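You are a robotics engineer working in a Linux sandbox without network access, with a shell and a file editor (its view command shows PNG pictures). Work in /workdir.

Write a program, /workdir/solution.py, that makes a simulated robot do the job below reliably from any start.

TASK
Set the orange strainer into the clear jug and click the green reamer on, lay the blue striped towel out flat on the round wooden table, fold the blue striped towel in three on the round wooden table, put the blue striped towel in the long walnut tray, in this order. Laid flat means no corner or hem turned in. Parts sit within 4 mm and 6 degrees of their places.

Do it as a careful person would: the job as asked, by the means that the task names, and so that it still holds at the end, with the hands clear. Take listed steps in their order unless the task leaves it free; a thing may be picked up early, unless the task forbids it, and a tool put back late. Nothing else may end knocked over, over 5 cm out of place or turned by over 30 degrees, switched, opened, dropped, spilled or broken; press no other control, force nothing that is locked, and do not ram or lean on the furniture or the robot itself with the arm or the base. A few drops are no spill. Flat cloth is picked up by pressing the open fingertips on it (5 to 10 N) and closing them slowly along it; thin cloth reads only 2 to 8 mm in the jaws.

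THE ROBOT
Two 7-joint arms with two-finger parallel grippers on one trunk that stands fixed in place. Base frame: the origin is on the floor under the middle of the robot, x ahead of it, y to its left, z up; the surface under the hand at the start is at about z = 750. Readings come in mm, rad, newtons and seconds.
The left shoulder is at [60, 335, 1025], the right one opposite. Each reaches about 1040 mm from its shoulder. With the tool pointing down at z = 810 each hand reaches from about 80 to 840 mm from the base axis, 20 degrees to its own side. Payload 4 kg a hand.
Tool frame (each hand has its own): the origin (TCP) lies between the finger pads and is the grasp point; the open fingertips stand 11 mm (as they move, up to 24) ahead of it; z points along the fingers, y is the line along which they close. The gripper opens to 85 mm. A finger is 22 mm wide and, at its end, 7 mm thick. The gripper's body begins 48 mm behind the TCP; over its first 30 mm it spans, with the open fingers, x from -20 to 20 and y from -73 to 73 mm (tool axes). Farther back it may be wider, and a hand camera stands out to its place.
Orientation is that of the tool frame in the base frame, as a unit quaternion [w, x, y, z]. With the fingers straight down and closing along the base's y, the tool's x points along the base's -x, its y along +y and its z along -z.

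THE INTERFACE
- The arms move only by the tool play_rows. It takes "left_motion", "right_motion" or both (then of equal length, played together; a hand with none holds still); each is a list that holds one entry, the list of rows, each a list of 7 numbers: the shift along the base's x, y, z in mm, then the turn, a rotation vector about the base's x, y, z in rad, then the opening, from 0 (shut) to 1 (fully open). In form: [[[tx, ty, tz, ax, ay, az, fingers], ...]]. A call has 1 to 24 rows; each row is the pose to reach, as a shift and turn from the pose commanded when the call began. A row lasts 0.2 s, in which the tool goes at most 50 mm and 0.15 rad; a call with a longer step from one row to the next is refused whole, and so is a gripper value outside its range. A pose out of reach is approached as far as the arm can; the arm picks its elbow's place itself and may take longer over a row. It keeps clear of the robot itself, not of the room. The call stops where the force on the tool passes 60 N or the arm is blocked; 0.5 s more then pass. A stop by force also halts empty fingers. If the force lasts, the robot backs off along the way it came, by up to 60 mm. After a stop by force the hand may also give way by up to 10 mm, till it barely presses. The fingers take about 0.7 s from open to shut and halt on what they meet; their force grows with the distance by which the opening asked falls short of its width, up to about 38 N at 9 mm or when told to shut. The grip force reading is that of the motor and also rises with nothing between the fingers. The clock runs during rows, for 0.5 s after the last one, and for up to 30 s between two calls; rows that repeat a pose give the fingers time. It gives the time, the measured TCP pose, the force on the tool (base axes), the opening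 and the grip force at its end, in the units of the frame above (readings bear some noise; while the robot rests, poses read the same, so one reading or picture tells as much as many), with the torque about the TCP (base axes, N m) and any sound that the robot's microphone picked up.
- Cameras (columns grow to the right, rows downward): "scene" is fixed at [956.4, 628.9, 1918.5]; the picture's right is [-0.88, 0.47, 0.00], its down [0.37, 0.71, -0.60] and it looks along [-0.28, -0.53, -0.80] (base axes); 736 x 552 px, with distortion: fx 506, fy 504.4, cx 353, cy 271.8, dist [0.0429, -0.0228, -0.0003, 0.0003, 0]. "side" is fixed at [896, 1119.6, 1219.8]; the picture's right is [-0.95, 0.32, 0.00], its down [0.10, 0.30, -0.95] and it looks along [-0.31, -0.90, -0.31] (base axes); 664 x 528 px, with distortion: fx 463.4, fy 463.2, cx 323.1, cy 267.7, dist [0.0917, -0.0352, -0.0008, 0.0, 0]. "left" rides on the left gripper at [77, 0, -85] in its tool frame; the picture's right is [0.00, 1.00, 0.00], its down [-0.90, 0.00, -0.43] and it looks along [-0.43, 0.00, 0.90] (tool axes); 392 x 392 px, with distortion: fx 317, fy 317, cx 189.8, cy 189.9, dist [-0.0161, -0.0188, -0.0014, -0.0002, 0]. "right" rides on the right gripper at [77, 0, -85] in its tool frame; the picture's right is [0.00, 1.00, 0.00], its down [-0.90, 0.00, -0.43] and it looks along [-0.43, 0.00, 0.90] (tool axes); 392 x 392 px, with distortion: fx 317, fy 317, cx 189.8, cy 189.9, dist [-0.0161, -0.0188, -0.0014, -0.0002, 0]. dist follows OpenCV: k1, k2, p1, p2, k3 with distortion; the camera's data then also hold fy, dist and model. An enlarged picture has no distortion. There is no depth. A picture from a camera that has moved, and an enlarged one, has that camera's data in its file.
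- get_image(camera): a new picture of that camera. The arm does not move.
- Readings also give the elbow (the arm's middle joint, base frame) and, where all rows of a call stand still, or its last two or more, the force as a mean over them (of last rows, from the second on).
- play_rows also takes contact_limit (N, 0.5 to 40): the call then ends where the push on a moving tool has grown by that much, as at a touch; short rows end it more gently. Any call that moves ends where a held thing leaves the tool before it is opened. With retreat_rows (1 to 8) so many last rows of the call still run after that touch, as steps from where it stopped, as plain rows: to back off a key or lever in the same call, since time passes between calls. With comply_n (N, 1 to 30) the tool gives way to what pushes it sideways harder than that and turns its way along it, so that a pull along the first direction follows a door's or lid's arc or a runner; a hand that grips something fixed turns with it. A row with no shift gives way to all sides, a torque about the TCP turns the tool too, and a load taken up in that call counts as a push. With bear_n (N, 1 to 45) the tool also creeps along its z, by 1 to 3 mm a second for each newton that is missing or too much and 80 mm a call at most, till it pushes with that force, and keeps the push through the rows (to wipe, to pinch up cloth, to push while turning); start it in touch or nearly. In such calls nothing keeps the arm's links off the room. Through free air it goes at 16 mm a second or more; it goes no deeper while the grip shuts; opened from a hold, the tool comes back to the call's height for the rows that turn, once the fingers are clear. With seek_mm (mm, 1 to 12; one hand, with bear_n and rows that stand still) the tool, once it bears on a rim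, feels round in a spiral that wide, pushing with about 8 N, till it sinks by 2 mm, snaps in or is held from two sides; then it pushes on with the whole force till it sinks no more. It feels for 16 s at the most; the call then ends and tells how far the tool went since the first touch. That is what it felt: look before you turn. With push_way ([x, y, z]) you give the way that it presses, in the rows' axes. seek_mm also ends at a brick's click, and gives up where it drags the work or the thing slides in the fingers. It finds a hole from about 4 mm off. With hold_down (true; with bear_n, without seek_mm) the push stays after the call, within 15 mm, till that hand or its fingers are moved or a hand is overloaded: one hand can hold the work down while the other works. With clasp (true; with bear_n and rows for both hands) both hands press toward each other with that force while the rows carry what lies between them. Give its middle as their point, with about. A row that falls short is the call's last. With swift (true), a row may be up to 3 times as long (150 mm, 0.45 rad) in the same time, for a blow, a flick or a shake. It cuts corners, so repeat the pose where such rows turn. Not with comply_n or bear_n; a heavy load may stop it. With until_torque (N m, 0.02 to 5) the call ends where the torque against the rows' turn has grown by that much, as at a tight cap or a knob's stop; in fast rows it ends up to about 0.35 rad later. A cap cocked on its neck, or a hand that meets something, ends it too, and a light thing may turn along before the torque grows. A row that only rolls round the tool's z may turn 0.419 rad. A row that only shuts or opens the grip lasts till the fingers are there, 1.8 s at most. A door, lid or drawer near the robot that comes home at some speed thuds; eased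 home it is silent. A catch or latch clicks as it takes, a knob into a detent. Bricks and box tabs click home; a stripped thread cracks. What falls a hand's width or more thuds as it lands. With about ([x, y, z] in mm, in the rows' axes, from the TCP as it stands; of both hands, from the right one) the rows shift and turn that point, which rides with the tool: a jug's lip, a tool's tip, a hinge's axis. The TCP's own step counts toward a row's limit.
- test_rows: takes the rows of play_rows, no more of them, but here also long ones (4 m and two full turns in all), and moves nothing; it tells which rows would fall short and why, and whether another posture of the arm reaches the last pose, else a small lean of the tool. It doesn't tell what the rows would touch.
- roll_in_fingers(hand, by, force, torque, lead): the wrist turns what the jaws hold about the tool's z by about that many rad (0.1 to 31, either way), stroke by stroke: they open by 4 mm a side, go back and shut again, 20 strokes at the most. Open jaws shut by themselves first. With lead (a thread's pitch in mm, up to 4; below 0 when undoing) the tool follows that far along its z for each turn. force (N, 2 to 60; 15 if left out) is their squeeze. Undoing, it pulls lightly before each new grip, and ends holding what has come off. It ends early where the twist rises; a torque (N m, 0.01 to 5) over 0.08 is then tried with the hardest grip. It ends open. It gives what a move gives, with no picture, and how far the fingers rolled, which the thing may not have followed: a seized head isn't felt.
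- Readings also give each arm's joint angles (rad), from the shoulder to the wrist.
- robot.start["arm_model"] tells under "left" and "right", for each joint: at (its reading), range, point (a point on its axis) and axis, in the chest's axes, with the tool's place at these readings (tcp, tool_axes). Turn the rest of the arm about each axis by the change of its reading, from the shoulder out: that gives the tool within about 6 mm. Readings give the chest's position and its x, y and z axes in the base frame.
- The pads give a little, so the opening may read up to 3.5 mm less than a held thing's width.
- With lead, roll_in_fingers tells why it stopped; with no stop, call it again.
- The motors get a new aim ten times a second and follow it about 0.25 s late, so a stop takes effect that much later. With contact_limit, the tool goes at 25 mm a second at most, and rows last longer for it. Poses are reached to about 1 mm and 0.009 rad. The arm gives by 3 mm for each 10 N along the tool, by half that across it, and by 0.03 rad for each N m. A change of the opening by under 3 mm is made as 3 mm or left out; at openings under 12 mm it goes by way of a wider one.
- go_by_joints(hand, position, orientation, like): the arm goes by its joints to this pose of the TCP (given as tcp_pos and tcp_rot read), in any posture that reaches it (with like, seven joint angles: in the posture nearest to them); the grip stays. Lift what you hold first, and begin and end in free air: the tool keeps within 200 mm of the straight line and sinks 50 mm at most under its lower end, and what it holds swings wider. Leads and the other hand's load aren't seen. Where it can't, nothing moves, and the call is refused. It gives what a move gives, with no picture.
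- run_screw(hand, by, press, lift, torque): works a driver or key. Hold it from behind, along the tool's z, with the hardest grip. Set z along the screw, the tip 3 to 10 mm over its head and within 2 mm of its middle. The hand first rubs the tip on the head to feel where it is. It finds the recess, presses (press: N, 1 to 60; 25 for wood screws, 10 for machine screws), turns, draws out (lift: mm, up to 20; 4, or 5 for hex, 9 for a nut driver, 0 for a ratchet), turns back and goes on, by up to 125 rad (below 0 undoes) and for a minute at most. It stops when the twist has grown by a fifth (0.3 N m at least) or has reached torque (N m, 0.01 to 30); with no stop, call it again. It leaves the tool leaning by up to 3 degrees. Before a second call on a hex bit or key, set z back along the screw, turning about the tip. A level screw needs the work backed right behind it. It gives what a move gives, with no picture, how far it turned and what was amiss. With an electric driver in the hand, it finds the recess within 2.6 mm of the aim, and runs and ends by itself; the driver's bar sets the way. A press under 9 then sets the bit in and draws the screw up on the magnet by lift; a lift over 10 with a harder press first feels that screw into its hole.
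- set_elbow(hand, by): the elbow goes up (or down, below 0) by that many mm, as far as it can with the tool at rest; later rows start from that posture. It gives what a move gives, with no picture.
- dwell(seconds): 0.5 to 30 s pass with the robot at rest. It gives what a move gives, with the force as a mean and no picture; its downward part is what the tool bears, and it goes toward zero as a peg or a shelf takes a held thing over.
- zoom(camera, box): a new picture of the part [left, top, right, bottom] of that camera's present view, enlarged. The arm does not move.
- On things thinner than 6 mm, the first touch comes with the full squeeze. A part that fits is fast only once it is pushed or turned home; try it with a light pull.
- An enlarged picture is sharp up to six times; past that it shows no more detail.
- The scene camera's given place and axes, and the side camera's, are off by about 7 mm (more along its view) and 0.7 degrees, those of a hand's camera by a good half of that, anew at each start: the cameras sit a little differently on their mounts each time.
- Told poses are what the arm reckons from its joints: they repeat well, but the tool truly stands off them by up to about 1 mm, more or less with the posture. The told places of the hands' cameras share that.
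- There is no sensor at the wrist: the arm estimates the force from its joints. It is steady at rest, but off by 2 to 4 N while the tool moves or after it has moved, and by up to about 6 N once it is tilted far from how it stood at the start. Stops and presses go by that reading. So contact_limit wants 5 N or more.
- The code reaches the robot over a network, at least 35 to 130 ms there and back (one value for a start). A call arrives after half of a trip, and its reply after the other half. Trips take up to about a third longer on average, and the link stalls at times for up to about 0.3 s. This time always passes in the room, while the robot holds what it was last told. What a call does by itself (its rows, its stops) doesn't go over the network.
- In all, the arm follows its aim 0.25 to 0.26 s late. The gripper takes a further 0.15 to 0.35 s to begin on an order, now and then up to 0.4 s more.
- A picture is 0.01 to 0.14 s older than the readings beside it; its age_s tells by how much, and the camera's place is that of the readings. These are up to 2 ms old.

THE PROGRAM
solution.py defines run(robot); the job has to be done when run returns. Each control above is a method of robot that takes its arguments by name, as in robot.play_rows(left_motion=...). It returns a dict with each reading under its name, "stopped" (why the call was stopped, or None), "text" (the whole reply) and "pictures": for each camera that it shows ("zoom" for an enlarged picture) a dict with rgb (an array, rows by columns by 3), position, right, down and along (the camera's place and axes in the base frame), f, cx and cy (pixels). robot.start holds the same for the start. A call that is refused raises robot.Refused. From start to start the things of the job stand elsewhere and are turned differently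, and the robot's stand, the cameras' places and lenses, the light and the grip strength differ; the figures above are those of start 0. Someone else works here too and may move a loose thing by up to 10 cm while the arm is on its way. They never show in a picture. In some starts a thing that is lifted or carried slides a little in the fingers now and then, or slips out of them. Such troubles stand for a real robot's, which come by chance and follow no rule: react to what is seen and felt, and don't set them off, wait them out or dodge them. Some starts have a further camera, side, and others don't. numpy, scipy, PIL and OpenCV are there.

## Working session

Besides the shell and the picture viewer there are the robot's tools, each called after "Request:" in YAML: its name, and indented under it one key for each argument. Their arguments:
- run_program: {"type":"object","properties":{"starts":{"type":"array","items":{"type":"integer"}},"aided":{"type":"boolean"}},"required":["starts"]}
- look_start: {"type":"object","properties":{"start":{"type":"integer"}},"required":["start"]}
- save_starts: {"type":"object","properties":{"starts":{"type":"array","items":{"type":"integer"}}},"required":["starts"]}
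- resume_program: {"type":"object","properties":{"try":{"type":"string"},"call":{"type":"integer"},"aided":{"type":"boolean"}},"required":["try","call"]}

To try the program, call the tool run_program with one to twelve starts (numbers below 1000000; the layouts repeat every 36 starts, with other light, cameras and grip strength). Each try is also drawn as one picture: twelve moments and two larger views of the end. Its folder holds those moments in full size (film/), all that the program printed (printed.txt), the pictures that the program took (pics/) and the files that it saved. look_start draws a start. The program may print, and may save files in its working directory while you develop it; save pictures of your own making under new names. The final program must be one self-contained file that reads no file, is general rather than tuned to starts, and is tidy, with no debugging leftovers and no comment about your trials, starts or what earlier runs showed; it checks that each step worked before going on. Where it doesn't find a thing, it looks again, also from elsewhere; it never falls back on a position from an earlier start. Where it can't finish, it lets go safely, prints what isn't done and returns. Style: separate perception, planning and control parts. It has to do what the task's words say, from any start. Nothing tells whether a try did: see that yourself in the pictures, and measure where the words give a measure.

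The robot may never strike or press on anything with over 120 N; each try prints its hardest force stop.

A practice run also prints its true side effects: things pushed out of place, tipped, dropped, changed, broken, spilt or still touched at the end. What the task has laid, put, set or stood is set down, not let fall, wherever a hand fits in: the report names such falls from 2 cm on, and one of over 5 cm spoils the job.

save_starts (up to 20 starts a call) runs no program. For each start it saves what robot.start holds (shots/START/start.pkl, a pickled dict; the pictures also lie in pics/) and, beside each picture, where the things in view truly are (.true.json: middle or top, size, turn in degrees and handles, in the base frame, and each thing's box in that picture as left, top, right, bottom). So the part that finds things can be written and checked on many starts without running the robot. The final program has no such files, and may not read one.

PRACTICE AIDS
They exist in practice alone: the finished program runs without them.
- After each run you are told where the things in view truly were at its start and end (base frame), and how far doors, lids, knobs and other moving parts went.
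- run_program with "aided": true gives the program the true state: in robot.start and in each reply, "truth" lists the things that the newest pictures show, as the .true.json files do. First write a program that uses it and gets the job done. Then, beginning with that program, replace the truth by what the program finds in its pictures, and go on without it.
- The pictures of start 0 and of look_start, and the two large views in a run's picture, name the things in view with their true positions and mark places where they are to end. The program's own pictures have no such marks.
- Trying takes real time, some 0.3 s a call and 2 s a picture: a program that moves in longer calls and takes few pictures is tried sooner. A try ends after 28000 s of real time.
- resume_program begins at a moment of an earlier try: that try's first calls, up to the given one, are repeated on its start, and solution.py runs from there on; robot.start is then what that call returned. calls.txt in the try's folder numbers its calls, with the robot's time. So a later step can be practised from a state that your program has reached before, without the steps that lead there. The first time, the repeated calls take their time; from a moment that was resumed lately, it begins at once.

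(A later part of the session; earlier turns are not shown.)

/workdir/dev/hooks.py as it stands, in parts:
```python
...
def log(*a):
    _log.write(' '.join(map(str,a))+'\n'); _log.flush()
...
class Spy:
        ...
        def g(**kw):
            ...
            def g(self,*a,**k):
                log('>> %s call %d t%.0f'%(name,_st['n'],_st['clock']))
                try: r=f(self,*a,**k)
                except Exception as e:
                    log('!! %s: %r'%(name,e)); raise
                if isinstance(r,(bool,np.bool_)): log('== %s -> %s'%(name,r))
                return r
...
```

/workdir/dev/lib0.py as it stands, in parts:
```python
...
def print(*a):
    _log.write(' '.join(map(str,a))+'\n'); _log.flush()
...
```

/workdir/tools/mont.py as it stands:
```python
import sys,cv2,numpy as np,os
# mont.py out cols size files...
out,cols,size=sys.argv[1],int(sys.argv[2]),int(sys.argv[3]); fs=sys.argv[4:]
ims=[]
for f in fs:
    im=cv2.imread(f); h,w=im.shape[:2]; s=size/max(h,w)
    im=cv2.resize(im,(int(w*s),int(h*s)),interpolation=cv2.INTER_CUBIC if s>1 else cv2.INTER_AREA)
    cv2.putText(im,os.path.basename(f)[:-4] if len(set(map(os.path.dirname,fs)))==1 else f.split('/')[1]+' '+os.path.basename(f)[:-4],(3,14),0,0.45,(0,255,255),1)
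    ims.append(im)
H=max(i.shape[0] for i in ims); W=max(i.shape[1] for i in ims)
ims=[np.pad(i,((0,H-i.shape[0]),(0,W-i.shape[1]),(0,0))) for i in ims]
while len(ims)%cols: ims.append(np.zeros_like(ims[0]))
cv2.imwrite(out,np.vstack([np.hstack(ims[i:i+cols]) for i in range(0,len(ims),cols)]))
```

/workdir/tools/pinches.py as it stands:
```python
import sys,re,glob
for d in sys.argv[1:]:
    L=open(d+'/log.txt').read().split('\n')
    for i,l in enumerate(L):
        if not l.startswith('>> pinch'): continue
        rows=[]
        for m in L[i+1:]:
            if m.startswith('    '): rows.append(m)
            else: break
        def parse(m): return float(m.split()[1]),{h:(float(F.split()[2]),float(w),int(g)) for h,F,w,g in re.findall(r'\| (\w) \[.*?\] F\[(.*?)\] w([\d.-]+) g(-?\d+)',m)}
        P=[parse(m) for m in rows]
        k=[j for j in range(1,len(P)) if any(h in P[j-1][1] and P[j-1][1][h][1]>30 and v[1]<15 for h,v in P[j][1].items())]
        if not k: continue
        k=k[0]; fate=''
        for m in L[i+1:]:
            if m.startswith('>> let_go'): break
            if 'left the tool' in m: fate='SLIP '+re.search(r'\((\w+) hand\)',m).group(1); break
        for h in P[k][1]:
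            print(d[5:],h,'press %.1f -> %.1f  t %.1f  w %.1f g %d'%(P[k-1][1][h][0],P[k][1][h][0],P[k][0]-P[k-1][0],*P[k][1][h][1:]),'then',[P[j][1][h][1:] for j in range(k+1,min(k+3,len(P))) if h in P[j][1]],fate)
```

```bash
cd /workdir; cat > tools/brief.sh <<'EOF'
#!/bin/bash
for d in "$@"; do echo "=== $d"; grep -v '^    ' $d/log.txt | grep -v '>> pinch\|>> let_go\|^lane\|^!!\|^== \|>> spread\|>> take_tr' | sed -e 's/ cut \([0-9]*\) \[.*\] T\[.*\] top/ cut\1 top/' -e 's/## shape /#/' -e 's/ call / c/' | cut -c1-200 | tr '\n' ' ' | sed 's/>>/\n>>/g'; echo; done
EOF
chmod +x tools/brief.sh; tools/brief.sh runs/023_*; python3 tools/pinches.py runs/023_* | cut -c4-100
```

```text
=== runs/023_start0
#1 A0.230 242x195 h[137] cut0 top817 open0.24 
>> draw_out c5 t16 #2 A0.272 322x152 h[] cut159 top796 open0.37 
>> lay_doubled c23 t72 #3 A0.544 516x236 h[288] cut0 top775 open0.56 
>> lay_inward c38 t116 #4 A0.967 451x298 h[297, 295] cut0 top765 open0.98 
>> lay_outward c58 t173 failed stopped in row 16 (left hand): the arm was blocked; the commanded pose is now the measured one 
>> put_down_what_is_held c61 t186 
=== runs/023_start1
#1 A0.227 236x195 h[136] cut0 top817 open0.24 
>> draw_out c7 t20 #2 A0.277 343x164 h[] cut231 top795 open0.39 
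>> lay_doubled c24 t72 #3 A0.545 512x246 h[271] cut0 top780 open0.55 
>> lay_inward c43 t121 #4 A0.906 431x299 h[297, 287] cut0 top774 open0.92 
>> lay_outward c59 t170 #5 A0.867 434x298 h[277] cut5 top771 open0.88 #6 A0.862 431x298 h[278] cut0 top771 open0.88 
>> lay_outward c79 t220 #7 A0.892 433x301 h[277, 312] cut31 top782 open0.91 #8 A0.892 433x300 h[193, 297] cut0 top782 open0.91 
>> lay_inward c103 t277 #9 A0.964 446x300 h[296, 289] cut0 top765 open0.98 
=== runs/023_start12
#1 A0.225 236x196 h[135] cut0 top817 open0.24 
>> draw_out c7 t20 #2 A0.281 320x160 h[] cut154 top806 open0.38 
>> lay_doubled c25 t71 #3 A0.553 512x250 h[289] cut0 top773 open0.58 
>> lay_inward c40 t112 #4 A0.896 419x297 h[283, 276] cut0 top775 open0.91 
>> lay_outward c56 t157 #5 A0.972 448x300 h[296, 297] cut0 top769 open0.99 FLAT 
=== runs/023_start13
#1 A0.209 238x198 h[139] cut0 top817 open0.24 
>> draw_out c5 t16 #2 A0.350 301x206 h[] cut188 top793 open0.45 
>> lay_doubled c22 t72 #3 A0.540 503x257 h[301] cut0 top782 open0.55 
>> lay_inward c38 t119 #4 A0.743 434x281 h[278] cut0 top773 open0.74 
>> lay_inward c53 t158 #5 A0.725 420x274 h[279] cut0 top775 open0.72 
>> lay_inward c70 t208 #6 A0.739 433x276 h[187, 263] cut0 top772 open0.73 
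>> lay_inward c84 t253 #7 A0.917 421x312 h[298, 268] cut51 top779 open0.90 #8 A0.908 421x311 h[299, 289] cut0 top779 open0.90 
=== runs/023_start2
#1 A0.208 236x197 h[136] cut0 top817 open0.24 
>> draw_out c5 t17 #2 A0.329 314x191 h[] cut171 top788 open0.42 
>> lay_doubled c23 t67 #3 A0.547 509x250 h[294] cut0 top777 open0.57 
>> lay_inward c38 t106 #4 A0.967 452x300 h[267, 295] cut0 top776 open0.98 
>> lay_outward c54 t156 #5 A0.977 450x300 h[251] cut28 top777 open0.98 #6 A0.977 450x301 h[254, 300] cut0 top777 open0.98 
>> lay_inward c74 t210 #7 A0.928 431x304 h[296, 258] cut0 top779 open0.93 
>> lay_outward c90 t257 #8 A0.946 444x303 h[289] cut42 top771 open0.96 #9 A0.946 444x303 h[290, 296] cut0 top771 open0.96 
=== runs/023_start24
#1 A0.226 237x194 h[136] cut0 top817 open0.24 
>> draw_out c5 t17 #2 A0.229 307x147 h[161] cut78 top803 open0.36 
>> lay_doubled c22 t67 #3 A0.528 506x237 h[264] cut0 top779 open0.55 
>> lay_inward c37 t111 #4 A0.987 452x309 h[307, 279] cut0 top765 open0.98 
>> lay_outward c53 t157 #5 A0.983 450x303 h[296, 292] cut0 top769 open0.98 FLAT 
=== runs/023_start3
#1 A0.224 234x195 h[137] cut0 top817 open0.24 
>> draw_out c6 t18 #2 A0.292 329x167 h[] cut129 top788 open0.40 
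>> lay_doubled c24 t71 #3 A0.543 525x245 h[299] cut9 top775 open0.58 #4 A0.548 525x244 h[297] cut0 top775 open0.58 
>> lay_inward c43 t115 #5 A0.883 414x296 h[293, 288] cut0 top786 open0.91 
>> lay_outward c59 t162 failed what was held has slipped 
>> put_down_what_is_held c62 t176 #6 A0.746 427x293 h[268, 301] cut0 top789 open0.76 
>> lay_inward c79 t217 #7 A0.937 442x295 h[292, 245] cut0 top768 open0.97 
>> lay_outward c96 t265 #8 A0.952 440x301 h[287, 297] cut0 top765 open0.97 
=== runs/023_start7
#1 A0.210 238x195 h[138] cut0 top817 open0.24 
>> draw_out c6 t19 #2 A0.250 271x156 h[] cut154 top790 open0.38 failed a pinch missed the cloth 
>> put_down_what_is_held c27 t77 #3 A0.381 456x149 h[] cut0 top793 open0.40 
>> draw_out c37 t97 #4 A0.215 311x156 h[] cut180 top793 open0.31 
>> lay_doubled c60 t164 #5 A0.515 433x232 h[247, 173] cut0 top793 open0.52 failed an arm fell short of its path 
>> put_down_what_is_held c73 t200 #6 A0.486 424x232 h[] cut145 top793 open0.52 #7 A0.510 427x234 h[249, 175] cut0 top793 open0.52 failed an arm fell short of its path 
>> put_down_what_is_held c88 t233 
_start0 r press 6.3 -> 9.9  t 2.2  w 13.1 g 2 then [(3.5, 8), (3.5, 8)] 
_start0 l press 6.6 -> 7.3  t 2.1  w 13.1 g 1 then [(3.2, 4), (1.9, 38)] 
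_start0 l press 8.7 -> 10.9  t 5.6  w 12.5 g 0 then [(1.6, 38), (1.6, 38)] 
_start0 r press 5.4 -> 9.4  t 5.6  w 11.2 g 1 then [(2.9, 10), (2.9, 10)] 
_start0 l press 7.7 -> 6.1  t 5.6  w 13.6 g 1 then [(4.0, 6), (1.9, 38)] Traceback (most recent call last):
  File "/workdir/tools/pinches.py", line 19, in <module>
    print(d[5:],h,'press %.1f -> %.1f  t %.1f  w %.1f g %d'%(P[k-1][1][h][0],P[k][1][h][0],P[k][0]-P[k-1][0],*P[k][1][h][1:]),'then',[P[j][1][h][1:] for j in range(k+1,min(k+3,len(P))) if h in P[j][1]],fate)
                                                             ~~~~~~~~~^^^
KeyError: 'r'
```

```bash
cd /workdir && for s in 0 7; do tail -32 runs/023_start$s/log.txt | cut -c1-380; done; grep -A2 '>> spread' runs/023_*/log.txt | grep -v '>>\|^--' | cut -c6-220
```

```text
     42  130.9 n2 | l [ 386.2 -141.1  782.5] F[-2.1 -0.4  1.5] w1.6 g38 s7 | r [ 388.4 -395.7  781.1] F[0.  0.1 0.1] w2.9 g10 s-6
     43  133.3 n5 | l [ 386.6 -142.   782.2] F[-1.4 -0.2 -0.5] w62.1 g0 s7 | r [ 388.2 -395.6  781.1] F[-0.2  0.   0. ] w62.4 g0 s-5
     44  135.0 n5 | l [ 351.8 -141.6  842.5] F[-1.9 -1.3 -1.6] w62.1 g0 s7 | r [ 355.6 -395.5  841.8] F[-0.1 -0.5 -1.2] w62.4 g0 s-6
     45  141.7 n24 | l [ 389.5  425.3 1028.2] F[-0.1 -2.2 -0.2] w85.1 g0 s-3 | r [ 515.4 -271.6 1200.1] F[-0.1 -0.4 -1.2] w85.1 g0 s-3
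     47  143.7 n6 | r [ 334.5 -243.8 1174.3] F[ 0.  -0.9 -2.2] w85.1 g0 s62
## shape 4 A0.967 451x298 h[297, 295] cut 0 [([361, -420], 98, 1), ([795, -408], 99, 0), ([786, -119], 92, 1), ([343, -128], 87, 1)] T[[367, -416, 765], [350, -129, 751], [786, -121, 751], [794, -411, 751]] top765 open0.98
>> pinch call 48 t144
     49  147.4 elbow right 56 -> s12 
     50  151.7 n15 | l [569.5 154.9 987.9] F[-0.9 -0.6 -0.5] w66.4 g0 s-6 | r [ 549.3 -312.2 1067.5] F[-0.6 -0.4 -1.1] w67.2 g0 s13
     51  155.3 n15 | l [ 762.8 -131.9  805.2] F[-1.6 -0.7  1.9] w46.4 g0 s10 | r [ 775.3 -386.2  803.4] F[-0.2 -0.2  0.1] w45.1 g0 s28
     52  157.4 n8 | l [ 763.1 -130.8  775.1] F[-3.6 -0.8  5.2] w46.4 g0 s10 | r [ 774.5 -387.6  773.5] F[-0.6  0.   3.1] w45.1 g0 s30
     53  158.2 n1 | l [ 763.2 -130.8  775.1] F[-3.4 -1.2  5.4] w46.7 g1 s10 | r [ 774.7 -387.6  773.4] F[-0.9  0.   4.4] w45.6 g1 s30
     54  158.9 n1 | l [ 763.3 -130.9  775. ] F[-3.8 -1.   6.2] w46.7 g1 s11 | r [ 774.8 -387.6  773.4] F[-1.3  0.   6. ] w45.6 g1 s30
     55  159.7 n1 | l [ 763.4 -130.9  775. ] F[-4.  -0.9  7.7] w46.7 g1 s10
     56  165.3 n1 | l [ 764.6 -131.3  777.3] F[-1.2 -1.6  6.1] w13.6 g1 s11 | r [ 775.3 -386.2  775.8] F[-1.7  0.7  8.2] w12.8 g2 s30
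     57  171.0 n2 | l [ 763.  -132.1  777.2] F[-2.5 -2.2  4.6] w4.0 g6 s11 | r [ 775.2 -385.4  775.8] F[-0.2  0.6  4.9] w2.9 g38 s30
     58  172.7 n3 | l [ 762.8 -130.   794.8] F[-2.2 -1.9 -0.4] w1.9 g38 s10 | r [ 774.3 -386.5  795.7] F[-0.1  0.7 -3.1] w2.4 g38 s29
>> lay_outward call 58 t173
     59  178.1 n17 | l [ 439.5 -144.4 1159.2] F[-1.3 -3.6 -0.8] w1.9 g38 s0 | r [ 443.1 -389.6 1159.8] F[ 0.9  3.4 -2.2] w2.4 g38 s8
     60  181.9 n16 | l [ 377.8 -146.8 1038.6] F[-1.  -4.  -0.4] w1.9 g38 s0 | r [ 379.4 -392.1 1037.4] F[-1.2  2.6 -0.7] w2.4 g38 s-1
     61  186.1 n16 | l [ 685.3 -169.7  778.3] F[-16.8  -3.5   5. ] w2.4 g38 s1 | r [ 727.1 -375.3  795. ] F[-15.1   5.1  -1.3] w2.4 g38 s29 stops so far: 1 stopped in row 16 (left hand): the arm was blocked
      J [40. 72.  2. 34. -1. 56. 52.] [  6.  66.  34.  47. -34.  75. -71.] [ 371.    79.9 1157. ] [ 443.9 -296.  1193.9]
!! lay_outward: StepFailed('stopped in row 16 (left hand): the arm was blocked; the commanded pose is now the measured one')
failed stopped in row 16 (left hand): the arm was blocked; the commanded pose is now the measured one
>> put_down_what_is_held call 61 t186
>> let_go call 61 t186
     62  187.1 n2 | l [ 684.8 -171.1  781.1] F[-18.8  -4.9  -1.7] w2.4 g38 s1 | r [ 726.3 -376.1  780.2] F[-15.5   6.4  -1. ] w2.4 g38 s29 stops so far: 1
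      J [40. 72.  2. 34. -1. 56. 52.] [  6.  67.  33.  47. -34.  74. -71.] [ 369.9   78.9 1157.8] [ 446.9 -296.  1187. ]
     63  189.3 n5 | l [ 699.2 -162.6  785.9] F[-2.2 -1.3  1. ] w62.4 g0 s-0 | r [ 726.9 -376.3  779.4] F[-0.3 -0.1  0. ] w61.6 g0 s29 stops so far: 1
      J [39. 71.  3. 34.  0. 55. 51.] [  6.  67.  33.  47. -34.  74. -71.] [ 372.    81.  1159.1] [ 446.9 -297.  1186.9]
!! let_go: StepFailed('an arm fell short of its path')
!! put_down_what_is_held: StepFailed('an arm fell short of its path')
## shape 5 A0.515 433x232 h[247, 173] cut 0 [([368, -6], 187, 0), ([376, -388], 39, 0), ([600, -318], 95, 1), ([515, -15], 124, 0), ([351, 43], 66, 0)] T[[592, -320, 751], [383, -393, 751], [498, -35, 751], [414, -22, 751]] top793 open0.52
>> pinch call 70 t190
     71  195.1 n17 | l [480.3  76.9 988.1] F[-0.6 -1.3  1.6] w68.3 g0 s8 | r [ 343.2 -296.6 1074.8] F[1.9 0.4 1. ] w66.3 g0 s0
     72  199.2 n17 | l [ 563.2 -302.8  802.7] F[-0.6 -1.6  1.4] w45.9 g0 s-8 | r [ 379.2 -374.1  797.5] F[0.7 0.5 1. ] w46.2 g0 s2 left hand out of reach, approached as far as the arm can: row 17 (row 17: the arm would meet the other arm
      J [ 67.  73.  11.  37.  30.  55. -79.] [  -4.   28.    6.  128.   -6.   24. -123.] [ 224.   -36.9 1149. ] [ 259.2 -349.  1395. ]
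     73  199.9 n8 | l [ 563.8 -302.7  800.6] F[ 0.  -0.5  1.6] w45.9 g0 s-6 | r [ 379.5 -373.9  797.8] F[0.4 0.5 0.9] w46.2 g0 s2 right hand out of reach, approached as far as the arm can: row 1 (row 1: the arm would meet the other arm
      J [ 66.  73.   9.  37.  32.  55. -80.] [  -4.   28.    6.  128.   -6.   24. -123.] [ 227.9  -36.  1147. ] [ 258.  -348.  1395.9]
!! pinch: StepFailed('an arm fell short of its path')
failed an arm fell short of its path
>> put_down_what_is_held call 73 t200
     74  201.1 n1 | l [ 563.7 -302.8  800.6] F[-0.1 -0.4  1.5] w61.9 g0 s-6
     75  206.3 n22 | l [ 386.1  424.1 1028.7] F[ 0.  -0.7  0.6] w84.0 g0 s0
     76  207.7 n1 | r [ 379.3 -374.1  797.8] F[0.9 1.  0.8] w62.6 g0 s2
     77  211.9 n14 | r [ 382.5 -396.9  980.6] F[0.7 0.  0.7] w72.4 g0 s0
     78  215.3 n14 | r [ 388.8 -425.7 1029. ] F[-1.2  0.8 -0.2] w84.0 g0 s-0
     79  217.9 n9 | r [ 514.8 -221.  1200.4] F[ 1.6  0.2 -0.1] w84.0 g0 s-2
     81  219.8 n6 | r [ 346.1 -221.5 1178.9] F[1.7 0.7 0.3] w84.0 g0 s28
## shape 6 A0.486 424x232 h[] cut 145 [([368, -384], 40, 0), ([599, -318], 95, 1), ([512, -14], 129, 0)] T[[592, -320, 751], [383, -393, 751], [498, -35, 751], [414, -22, 751]] top793 open0.52
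     83  222.2 n6 | r [ 404.4 -137.5 1280.1] F[1.2 1.1 0.5] w84.0 g0 s0
     85  223.8 n5 | r [ 288.1 -137.7 1274. ] F[1.9 1.3 1.1] w84.0 g0 s27
## shape 7 A0.510 427x234 h[249, 175] cut 0 [([368, -7], 180, 0), ([376, -392], 37, 0), ([601, -319], 94, 1), ([516, -17], 123, 0), ([358, 21], 58, 0)] T[[592, -320, 751], [383, -393, 751], [498, -35, 751], [414, -22, 751]] top793 open0.52
>> pinch call 86 t224
     87  229.3 n17 | l [477.7  72.7 988. ] F[0.8 0.7 0.4] w68.0 g0 s8 | r [ 338.1 -252.2 1117.2] F[0.7 1.7 0. ] w66.0 g0 s2
     88  233.4 n17 | l [ 562.3 -306.3  812.9] F[ 1.1 -2.4  1. ] w45.2 g0 s-6 | r [ 379.  -374.8  799.1] F[-0.1  0.6  1.4] w45.2 g0 s-3 left hand out of reach, approached as far as the arm can: row 17 (row 17: the arm would meet the other arm
      J [ 66.  72.   9.  37.  30.  55. -77.] [ -11.   28.   -4.  129.    5.   23. -134.] [ 227.1  -33.  1155.9] [ 252.1 -374.  1397. ]
!! pinch: StepFailed('an arm fell short of its path')
failed an arm fell short of its path
>> put_down_what_is_held call 88 t233
     89  234.6 n1 | l [ 562.5 -306.2  812.8] F[ 1.  -2.5  1.6] w61.9 g0 s-6
     90  235.6 n21 | l [ 562.5 -305.7  824.6] F[0.3 0.2 1.3] w61.9 g0 s-6 left hand out of reach, approached as far as the arm can: row 1 (row 1: the arm would meet the other arm
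      J [ 66.  70.   9.  37.  29.  56. -76.] [ -11.   28.   -4.  129.    5.   23. -134.] [ 229.   -29.  1164.1] [ 252.1 -374.  1397. ]
!! put_down_what_is_held: StepFailed('an arm fell short of its path')
023_start0/log.txt-     25   78.8 n11 | l [ 674.9  -35.5 1081.5] F[-1.9 -3.5  1.2] w1.9 g38 s18 | r [ 679.3 -529.5 1083. ] F[ 0.   4.7 -1.3] w2.9 g6 s2
023_start0/log.txt-     26   83.1 n16 | l [393.8 -40.6 798.7] F[-0.6 -2.6  0.1] w1.9 g38 s8 | r [ 395.6 -528.   798. ] F[0.2 2.5 0.1] w2.9 g6 s-0
023_start1/log.txt-     27   80.3 n8 | l [ 628.4   56.2 1083.1] F[ 2.1 -2.7 -1.1] w2.1 g38 s28 | r [ 630.8 -431.  1084. ] F[0.5 2.5 1.2] w2.9 g9 s13 stopped in row 8 (right hand): CONTACT
023_start1/log.txt-     28   85.3 n16 | l [346.1  49.8 799.3] F[ 1.  -0.4 -1. ] w2.1 g37 s16 | r [ 347.  -424.3  799. ] F[0.4 2.4 1.4] w2.9 g9 s3
023_start12/log.txt-     27   78.1 n10 | l [ 721.7 -132.  1078.8] F[ 0.7 -0.3 -1.2] w2.1 g25 s12 | r [ 723.  -630.6 1081.6] F[1.3 1.5 0.1] w2.4 g7 s-8
023_start12/log.txt-     28   82.3 n16 | l [ 444.1 -138.5  797.9] F[ 2.  -1.6  0.2] w2.1 g25 s5 | r [ 444.5 -628.2  798.5] F[2.6 0.5 0.3] w2.4 g6 s-6
023_start13/log.txt-     24   78.0 n7 | l [ 769.7   10.3 1080. ] F[ 0.1 -1.7  1.1] w1.9 g10 s22 | r [ 773.4 -482.3 1082.5] F[-0.7  0.8  1.2] w2.7 g30 s3
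023_start13/log.txt-     25   82.3 n16 | l [493.8   9.3 799.3] F[-1.6 -0.7 -1.8] w1.9 g11 s17 | r [ 494.  -480.4  798.6] F[ 0.4 -1.4  1.5] w2.7 g30 s-1
023_start2/log.txt-     25   73.2 n9 | l [ 721.1  -46.4 1080.2] F[-0.6 -0.6  2.1] w1.6 g34 s20 | r [ 724.2 -521.3 1082.3] F[ 0.1 -1.  -0.9] w3.2 g34 s7 stopped in row 9 (right hand): CONTACT
023_start2/log.txt-     26   77.7 n16 | l [443.5 -56.3 799.1] F[-1.7  1.   0.3] w1.6 g34 s13 | r [ 444.3 -514.7  799.1] F[ 0.5 -2.8  0.2] w3.2 g34 s1
023_start24/log.txt-     24   74.7 n9 | l [ 770.9   61.5 1081.8] F[ 2.2 -1.5 -4.7] w2.0 g29 s26 | r [ 772.9 -432.4 1081.9] F[-0.3  2.8  3.1] w2.8 g29 s1
023_start24/log.txt-     25   79.9 n16 | l [494.6  59.5 798.9] F[ 0.2 -2.4 -0.6] w2.0 g29 s17 | r [ 495.  -430.5  799.1] F[ 0.2  2.8 -1.1] w2.4 g29 s-3
023_start3/log.txt-     26   77.6 n8 | l [ 720.5  -85.6 1080.7] F[ 1.  -3.8 -0.4] w2.4 g9 s15 | r [ 724.7 -580.4 1082.3] F[-0.3  2.3 -1.6] w2.4 g22 s14
023_start3/log.txt-     27   81.9 n16 | l [443.7 -88.5 798.8] F[ 0.6 -2.   1.2] w2.4 g9 s11 | r [ 443.3 -579.   798.8] F[-0.9  2.7 -0.9] w2.4 g21 s7
023_start7/log.txt-     62  170.2 n10 | l [ 672.   -27.7 1081.1] F[-0.5 -6.1  0.3] w6.8 g36 s37 | r [ 678.3 -445.7 1083.9] F[1.8 6.4 1.5] w2.4 g43 s8 stopped in row 5 (right hand): CONTACT
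023_start7/log.txt-     63  176.3 n24 | l [396.7 -36.3 800.5] F[-0.4 -7.2  0.4] w6.1 g33 s17 | r [ 395.  -437.5  798.1] F[2.3 8.6 0.4] w2.4 g43 s2
```

```bash
cd /workdir && python3 tools/mont.py view/m.png 6 330 runs/023_start0/shape0[34].jpg runs/023_start1/shape0[3469].jpg runs/023_start12/shape0[345].jpg runs/023_start24/shape0[345].jpg runs/023_start13/shape0[34568].jpg runs/023_start1/shape08.jpg runs/023_start2/shape0[4679].jpg runs/023_start3/shape0[58].jpg
```

```text
(no output)
```

View /workdir/view/m.png

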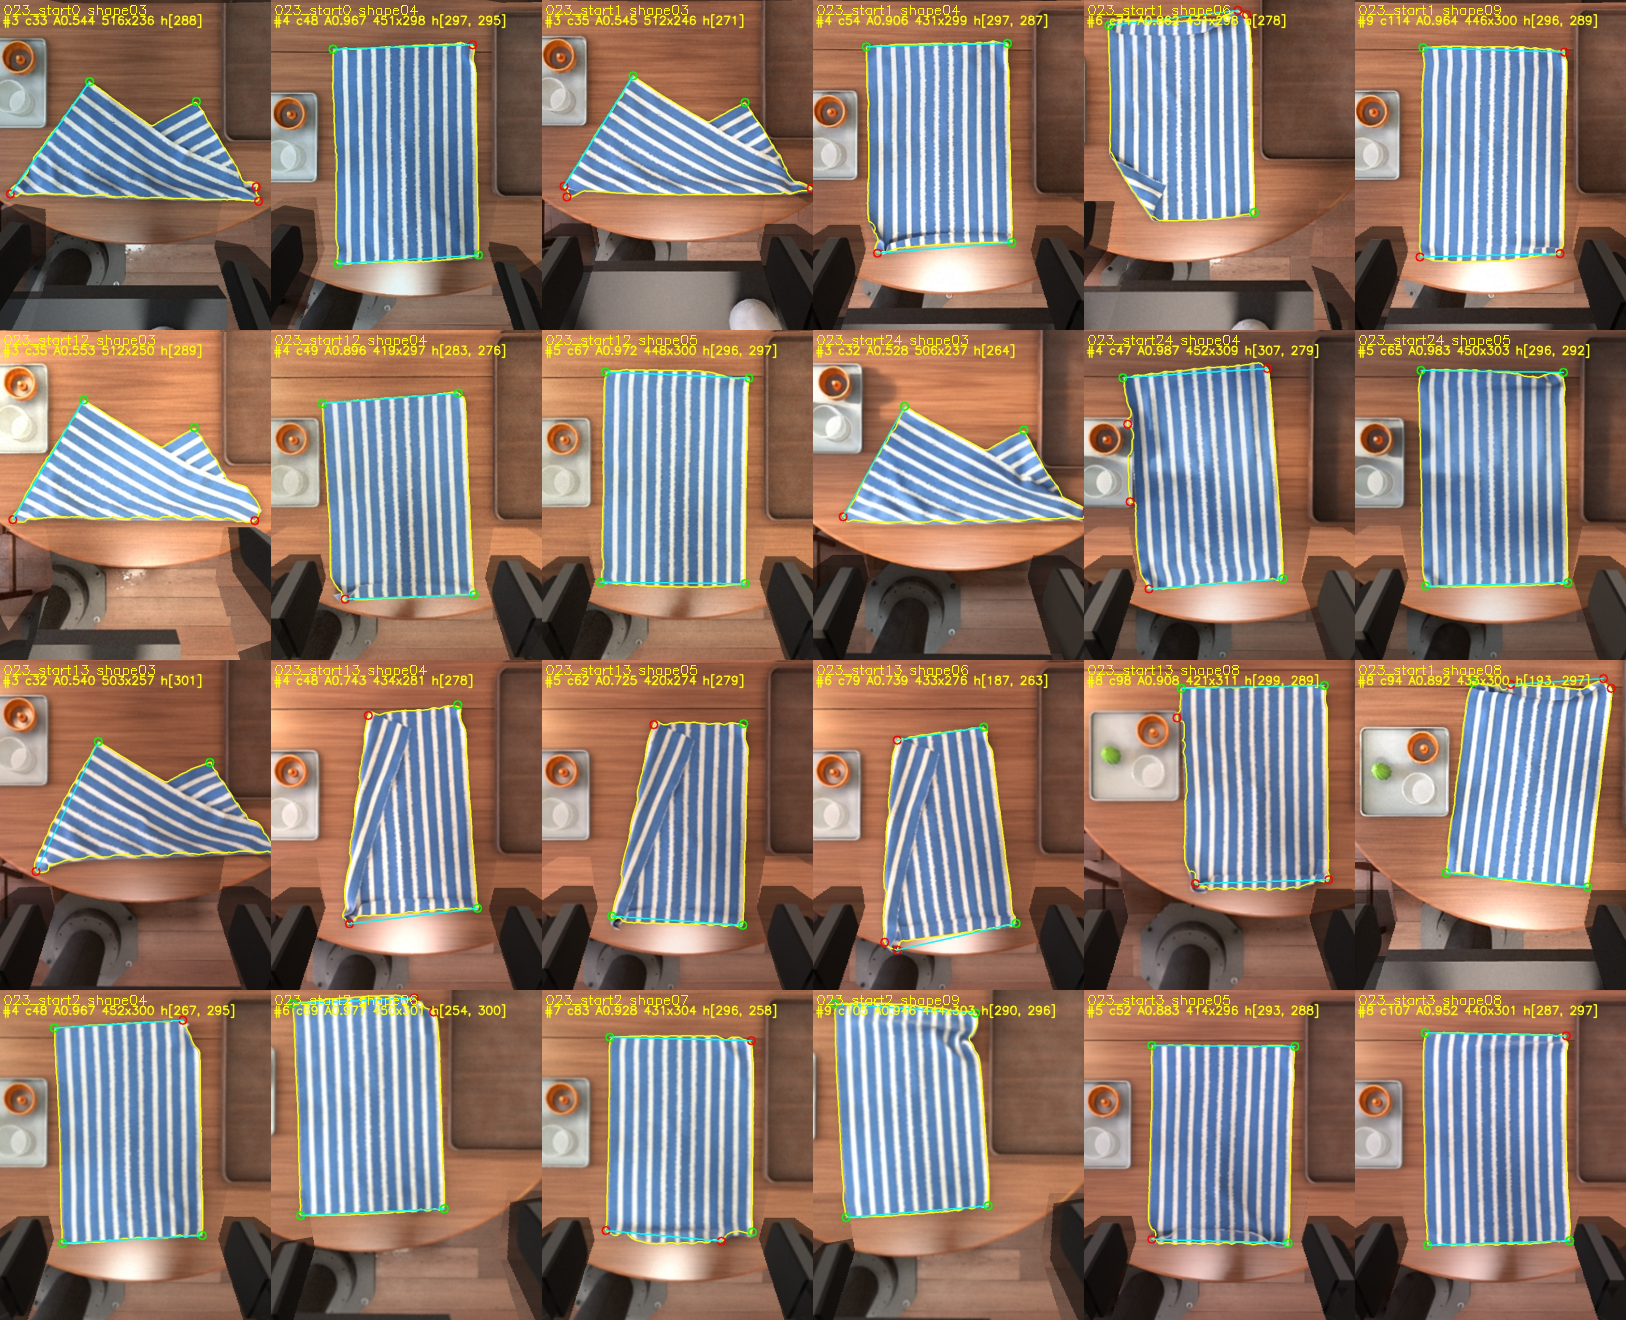

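```bash
cd /workdir && cat > tools/pinches.py <<'EOF'
import sys,re,glob
for d in sys.argv[1:]:
    L=open(d+'/log.txt').read().split('\n'); out=[]
    for i,l in enumerate(L):
        if not l.startswith('>> pinch'): continue
        rows=[]
        for m in L[i+1:]:
            if m.startswith('    '):
                if '|' in m: rows.append(m)
            else: break
        def parse(m): return float(m.split()[1]),{h:(float(F.split()[2]),float(w),int(g)) for h,F,w,g in re.findall(r'\| (\w) \[.*?\] F\[(.*?)\] w([\d.-]+) g(-?\d+)',m)}
        P=[parse(m) for m in rows]
        k=[j for j in range(1,len(P)) if any(v[1]<20 for v in P[j][1].values())]
        if not k: continue
        k=k[0]; fate=''
        for m in L[i+1:]:
            if m.startswith('>> let_go'): break
            if 'left the tool' in m: fate=re.search(r'\((\w+) hand\)',m).group(1)[0]; break
        for h in P[-1][1]:
            out.append('%s%.1f/%d%s'%(h,*P[-1][1][h][1:],'SLIP' if fate==h else ''))
        out[-1]+='(%.0fs)'%(P[-1][0]-P[k-1][0])
    print(d[5:],*out)
EOF
python3 tools/pinches.py runs/022_* runs/023_*; grep -A4 "lay_outward call 59" runs/023_start3/log.txt | cut -c1-250;  grep -A3 "lay_outward" runs/023_start{1,12,24,2}/log.txt | cut -c6-190
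```

```text
022_start0 r2.9/38(20s) r2.9/18(25s) r2.9/38(3s) r2.4/11(26s) r2.9/17(23s)
022_start1 r2.9/11(22s) r2.3/9(26s) l2.9/5(7s) r8.3/25(24s) r2.3/9(27s) r2.9/7(25s) l2.9/10(7s)
022_start12 r2.8/5(22s) r0.0/0SLIP(11s) r3.5/25(23s) r3.1/4(23s) r3.5/25(3s)
022_start13 r2.7/30(20s) r2.4/11(6s) r9.7/28(2s) r2.4/30(23s) l1.6/4SLIP(7s) r2.7/10(22s)
022_start2 r3.2/33(20s) r2.4/6(26s) l2.4/15(7s) r2.4/34(3s) l2.8/4 r3.2/5(7s) l2.4/34 r2.4/11(7s) l2.8/30 r0.8/0SLIP(7s)
022_start24 r2.4/6(24s) r2.4/9(27s) r3.2/4(22s) r2.4/29(27s) r2.4/23(23s) l2.4/20(4s) r2.8/12(7s)
022_start3 r2.4/22(20s) r3.2/22(20s) r3.2/7(25s) r2.8/8(26s) l2.4/6(7s) r2.4/22(3s) l2.0/22 r2.4/22(3s)
022_start7 r2.7/43(23s) r0.0/0SLIP(7s) r2.7/16(3s) r2.7/12(25s) l2.0/43(7s) r2.0/7(24s)
023_start0 r3.2/6(25s) l1.9/38(10s) l1.6/38 r2.9/10(12s) l1.9/38 r2.4/38(13s)
023_start1 r3.1/10(24s) l2.1/38(5s) l3.1/3 r2.9/4(9s) l1.6/38 r2.3/38(10s) l3.1/7 r2.9/9(9s) l2.3/13 r2.1/37(10s)
023_start12 r2.4/6(24s) l2.1/25(5s) l3.1/8 r2.8/3(8s) l2.4/7 r2.8/8(8s)
023_start13 r3.2/30(21s) l2.4/11(10s) l2.7/30 r2.7/7(10s) l3.5/11 r7.6/16(4s) l2.4/11 r4.1/30(9s) l2.7/7 r7.6/28(10s)
023_start2 r3.2/34(21s) l2.0/34(5s) l9.2/32 r1.6/34(8s) l2.4/9 r3.2/5(10s) l2.4/34 r2.0/34(10s) l2.8/3 r2.0/7(9s)
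023_start24 r2.8/29(21s) l2.0/29(5s) l2.8/29 r2.0/29(9s) l2.0/4 r3.2/4(9s)
023_start3 r2.4/22(21s) l2.8/9(9s) l2.8/22 r3.2/2(8s) l2.4/8SLIP r2.0/22(9s) l2.8/7 r2.4/21(10s) l2.0/22 r2.8/22(9s)
023_start7 r2.7/43(22s) l0.0/34(9s) r2.4/43(28s) l5.1/29(4s)
>> lay_outward call 59 t162
     60  166.8 n17 | l [ 484.4 -189.9 1158.3] F[-0.5 -2.  -0.1] w2.4 g7 s1 | r [ 490.6 -448.5 1160.9] F[-0.7  1.5 -2.1] w2.0 g22 s-2
     61  171.4 n16 | l [ 429.  -191.  1037.5] F[-0.7 -2.2  1.4] w2.4 g8 s1 | r [ 430.2 -448.  1038.4] F[-0.8  2.2 -1.7] w2.0 g22 s-1
     62  175.8 n16 | l [ 798.5 -185.3  799. ] F[-0.9 -1.3  1.8] w0.0 g18 s6 | r [ 805.2 -448.2  804.1] F[ 0.1  0.7 -2. ] w2.0 g22 s-4 stopped in row 16 (left hand): the held thing left the tool
      J [33. 76. -3. 30. -0. 36. 57.] [-10.  69.  -2.  32.   0.  69. -80.] [ 404.9  112.  1128.2] [ 446.9 -406.  1171.9]
023_start1/log.txt:>> lay_outward call 59 t170
023_start1/log.txt-     60  175.0 n17 | l [ 393.5  -40.5 1158.3] F[-1.5 -2.2 -2.6] w1.6 g37 s19 | r [ 396.2 -290.1 1158.9] F[2.1 1.3 2.9] w2.3 g38 s0
023_start1/log.txt-     61  178.8 n16 | l [ 330.8  -44.4 1036. ] F[-1.6 -4.2 -0.1] w1.6 g38 s14 | r [ 331.2 -294.5 1037.3] F[0.5 1.8 1.4] w2.3 g38 s-1
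023_start1/log.txt-     62  182.7 n16 | l [705.9 -44.3 801.6] F[-1.6 -4.3 -2.1] w1.6 g38 s25 | r [ 707.8 -294.3  803.7] F[-1.   2.2  0.3] w2.3 g38 s5

023_start1/log.txt:>> lay_outward call 79 t220
023_start1/log.txt-     80  225.4 n17 | l [ 389.6  -51.  1158.8] F[-1.8 -0.2 -1.9] w3.1 g7 s20 | r [ 396.2 -288.2 1160.2] F[ 1.8 -0.5  1.4] w2.9 g9 s4
023_start1/log.txt-     81  230.0 n16 | l [ 330.7  -50.6 1037.2] F[ 0.  -0.7 -0.5] w3.1 g7 s15 | r [ 331.  -287.7 1037.6] F[0.  0.4 2.4] w2.9 g9 s-11
023_start1/log.txt-     82  233.8 n16 | l [705.3 -50.6 802. ] F[-0.1 -1.1 -2.4] w3.1 g7 s24 | r [ 707.3 -288.   803.3] F[ 1.6 -0.4  1.5] w2.9 g9 s30

023_start12/log.txt:>> lay_outward call 56 t157
023_start12/log.txt-     57  163.2 n17 | l [ 482.  -235.8 1157.6] F[ 0.4 -1.  -1.9] w2.4 g7 s-3 | r [ 488.3 -486.7 1160.1] F[ 2.   2.2 -0.9] w2.8 g8 s-12
023_start12/log.txt-     58  167.0 n16 | l [ 425.9 -244.1 1036.2] F[ 0.5  0.4 -0.4] w2.4 g7 s-4 | r [ 431.8 -491.8 1037.7] F[1.9 0.3 1.7] w2.8 g8 s-8
023_start12/log.txt-     59  170.8 n16 | l [ 796.1 -240.1  797.8] F[ 1.2 -0.9 -0.8] w2.4 g6 s-4 | r [ 805.1 -491.8  803.7] F[1.1 1.8 0.1] w2.8 g8 s-21

023_start24/log.txt:>> lay_outward call 53 t157
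023_start24/log.txt-     54  159.2 elbow right 32 -> s-18 
023_start24/log.txt-     55  165.4 n17 | l [ 541.   -33.8 1159.8] F[-1.2  1.4 -1. ] w2.0 g5 s12 | r [ 545.8 -288.2 1161. ] F[-1.4 -0.8 -0.1] w1.6 g28 s-4
023_start24/log.txt-     56  170.0 n16 | l [ 478.8  -43.9 1037.3] F[ 1.3 -2.5 -1.4] w2.0 g5 s9 | r [ 480.5 -295.9 1037.9] F[-0.4  1.7  0.8] w1.6 g29 s-2

023_start2/log.txt:>> lay_outward call 54 t156
023_start2/log.txt-     55  161.1 n17 | l [ 512.3 -147.8 1137.8] F[-0.7 -8.1  0.4] w2.4 g9 s1 | r [ 520.6 -371.8 1139.6] F[ 0.8  4.7 -0.3] w3.2 g6 s-17
023_start2/log.txt-     56  165.2 n17 | l [ 429.1 -155.6 1037. ] F[-0.3 -5.7  1.2] w2.4 g9 s2 | r [ 431.5 -379.5 1036.9] F[-0.4  2.7  1.6] w3.2 g5 s-8
023_start2/log.txt-     57  169.1 n16 | l [ 798.  -152.1  800.5] F[-1.3 -4.4  0.8] w2.4 g9 s4 | r [ 805.8 -378.4  802. ] F[ 0.3  2.  -3.8] w3.2 g5 s-27

023_start2/log.txt:>> lay_outward call 90 t257
023_start2/log.txt-     91  262.2 n17 | l [ 491.6 -143.8 1159.2] F[-0.7 -2.2 -2. ] w2.8 g4 s-0 | r [ 493.2 -394.8 1160.3] F[-0.5  0.9 -2.2] w2.0 g7 s1
023_start2/log.txt-     92  266.0 n16 | l [ 427.8 -145.2 1038.1] F[-1.8 -0.7  0.6] w2.8 g3 s-1 | r [ 431.8 -393.2 1037.3] F[-0.9 -0.7 -0.9] w2.0 g7 s0
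023_start2/log.txt-     93  270.1 n16 | l [ 797.4 -142.3  799.7] F[-1.4 -1.1 -0.8] w2.8 g3 s-2 | r [ 806.6 -393.3  803.5] F[-0.7 -0.5 -0.9] w2.0 g7 s2
```

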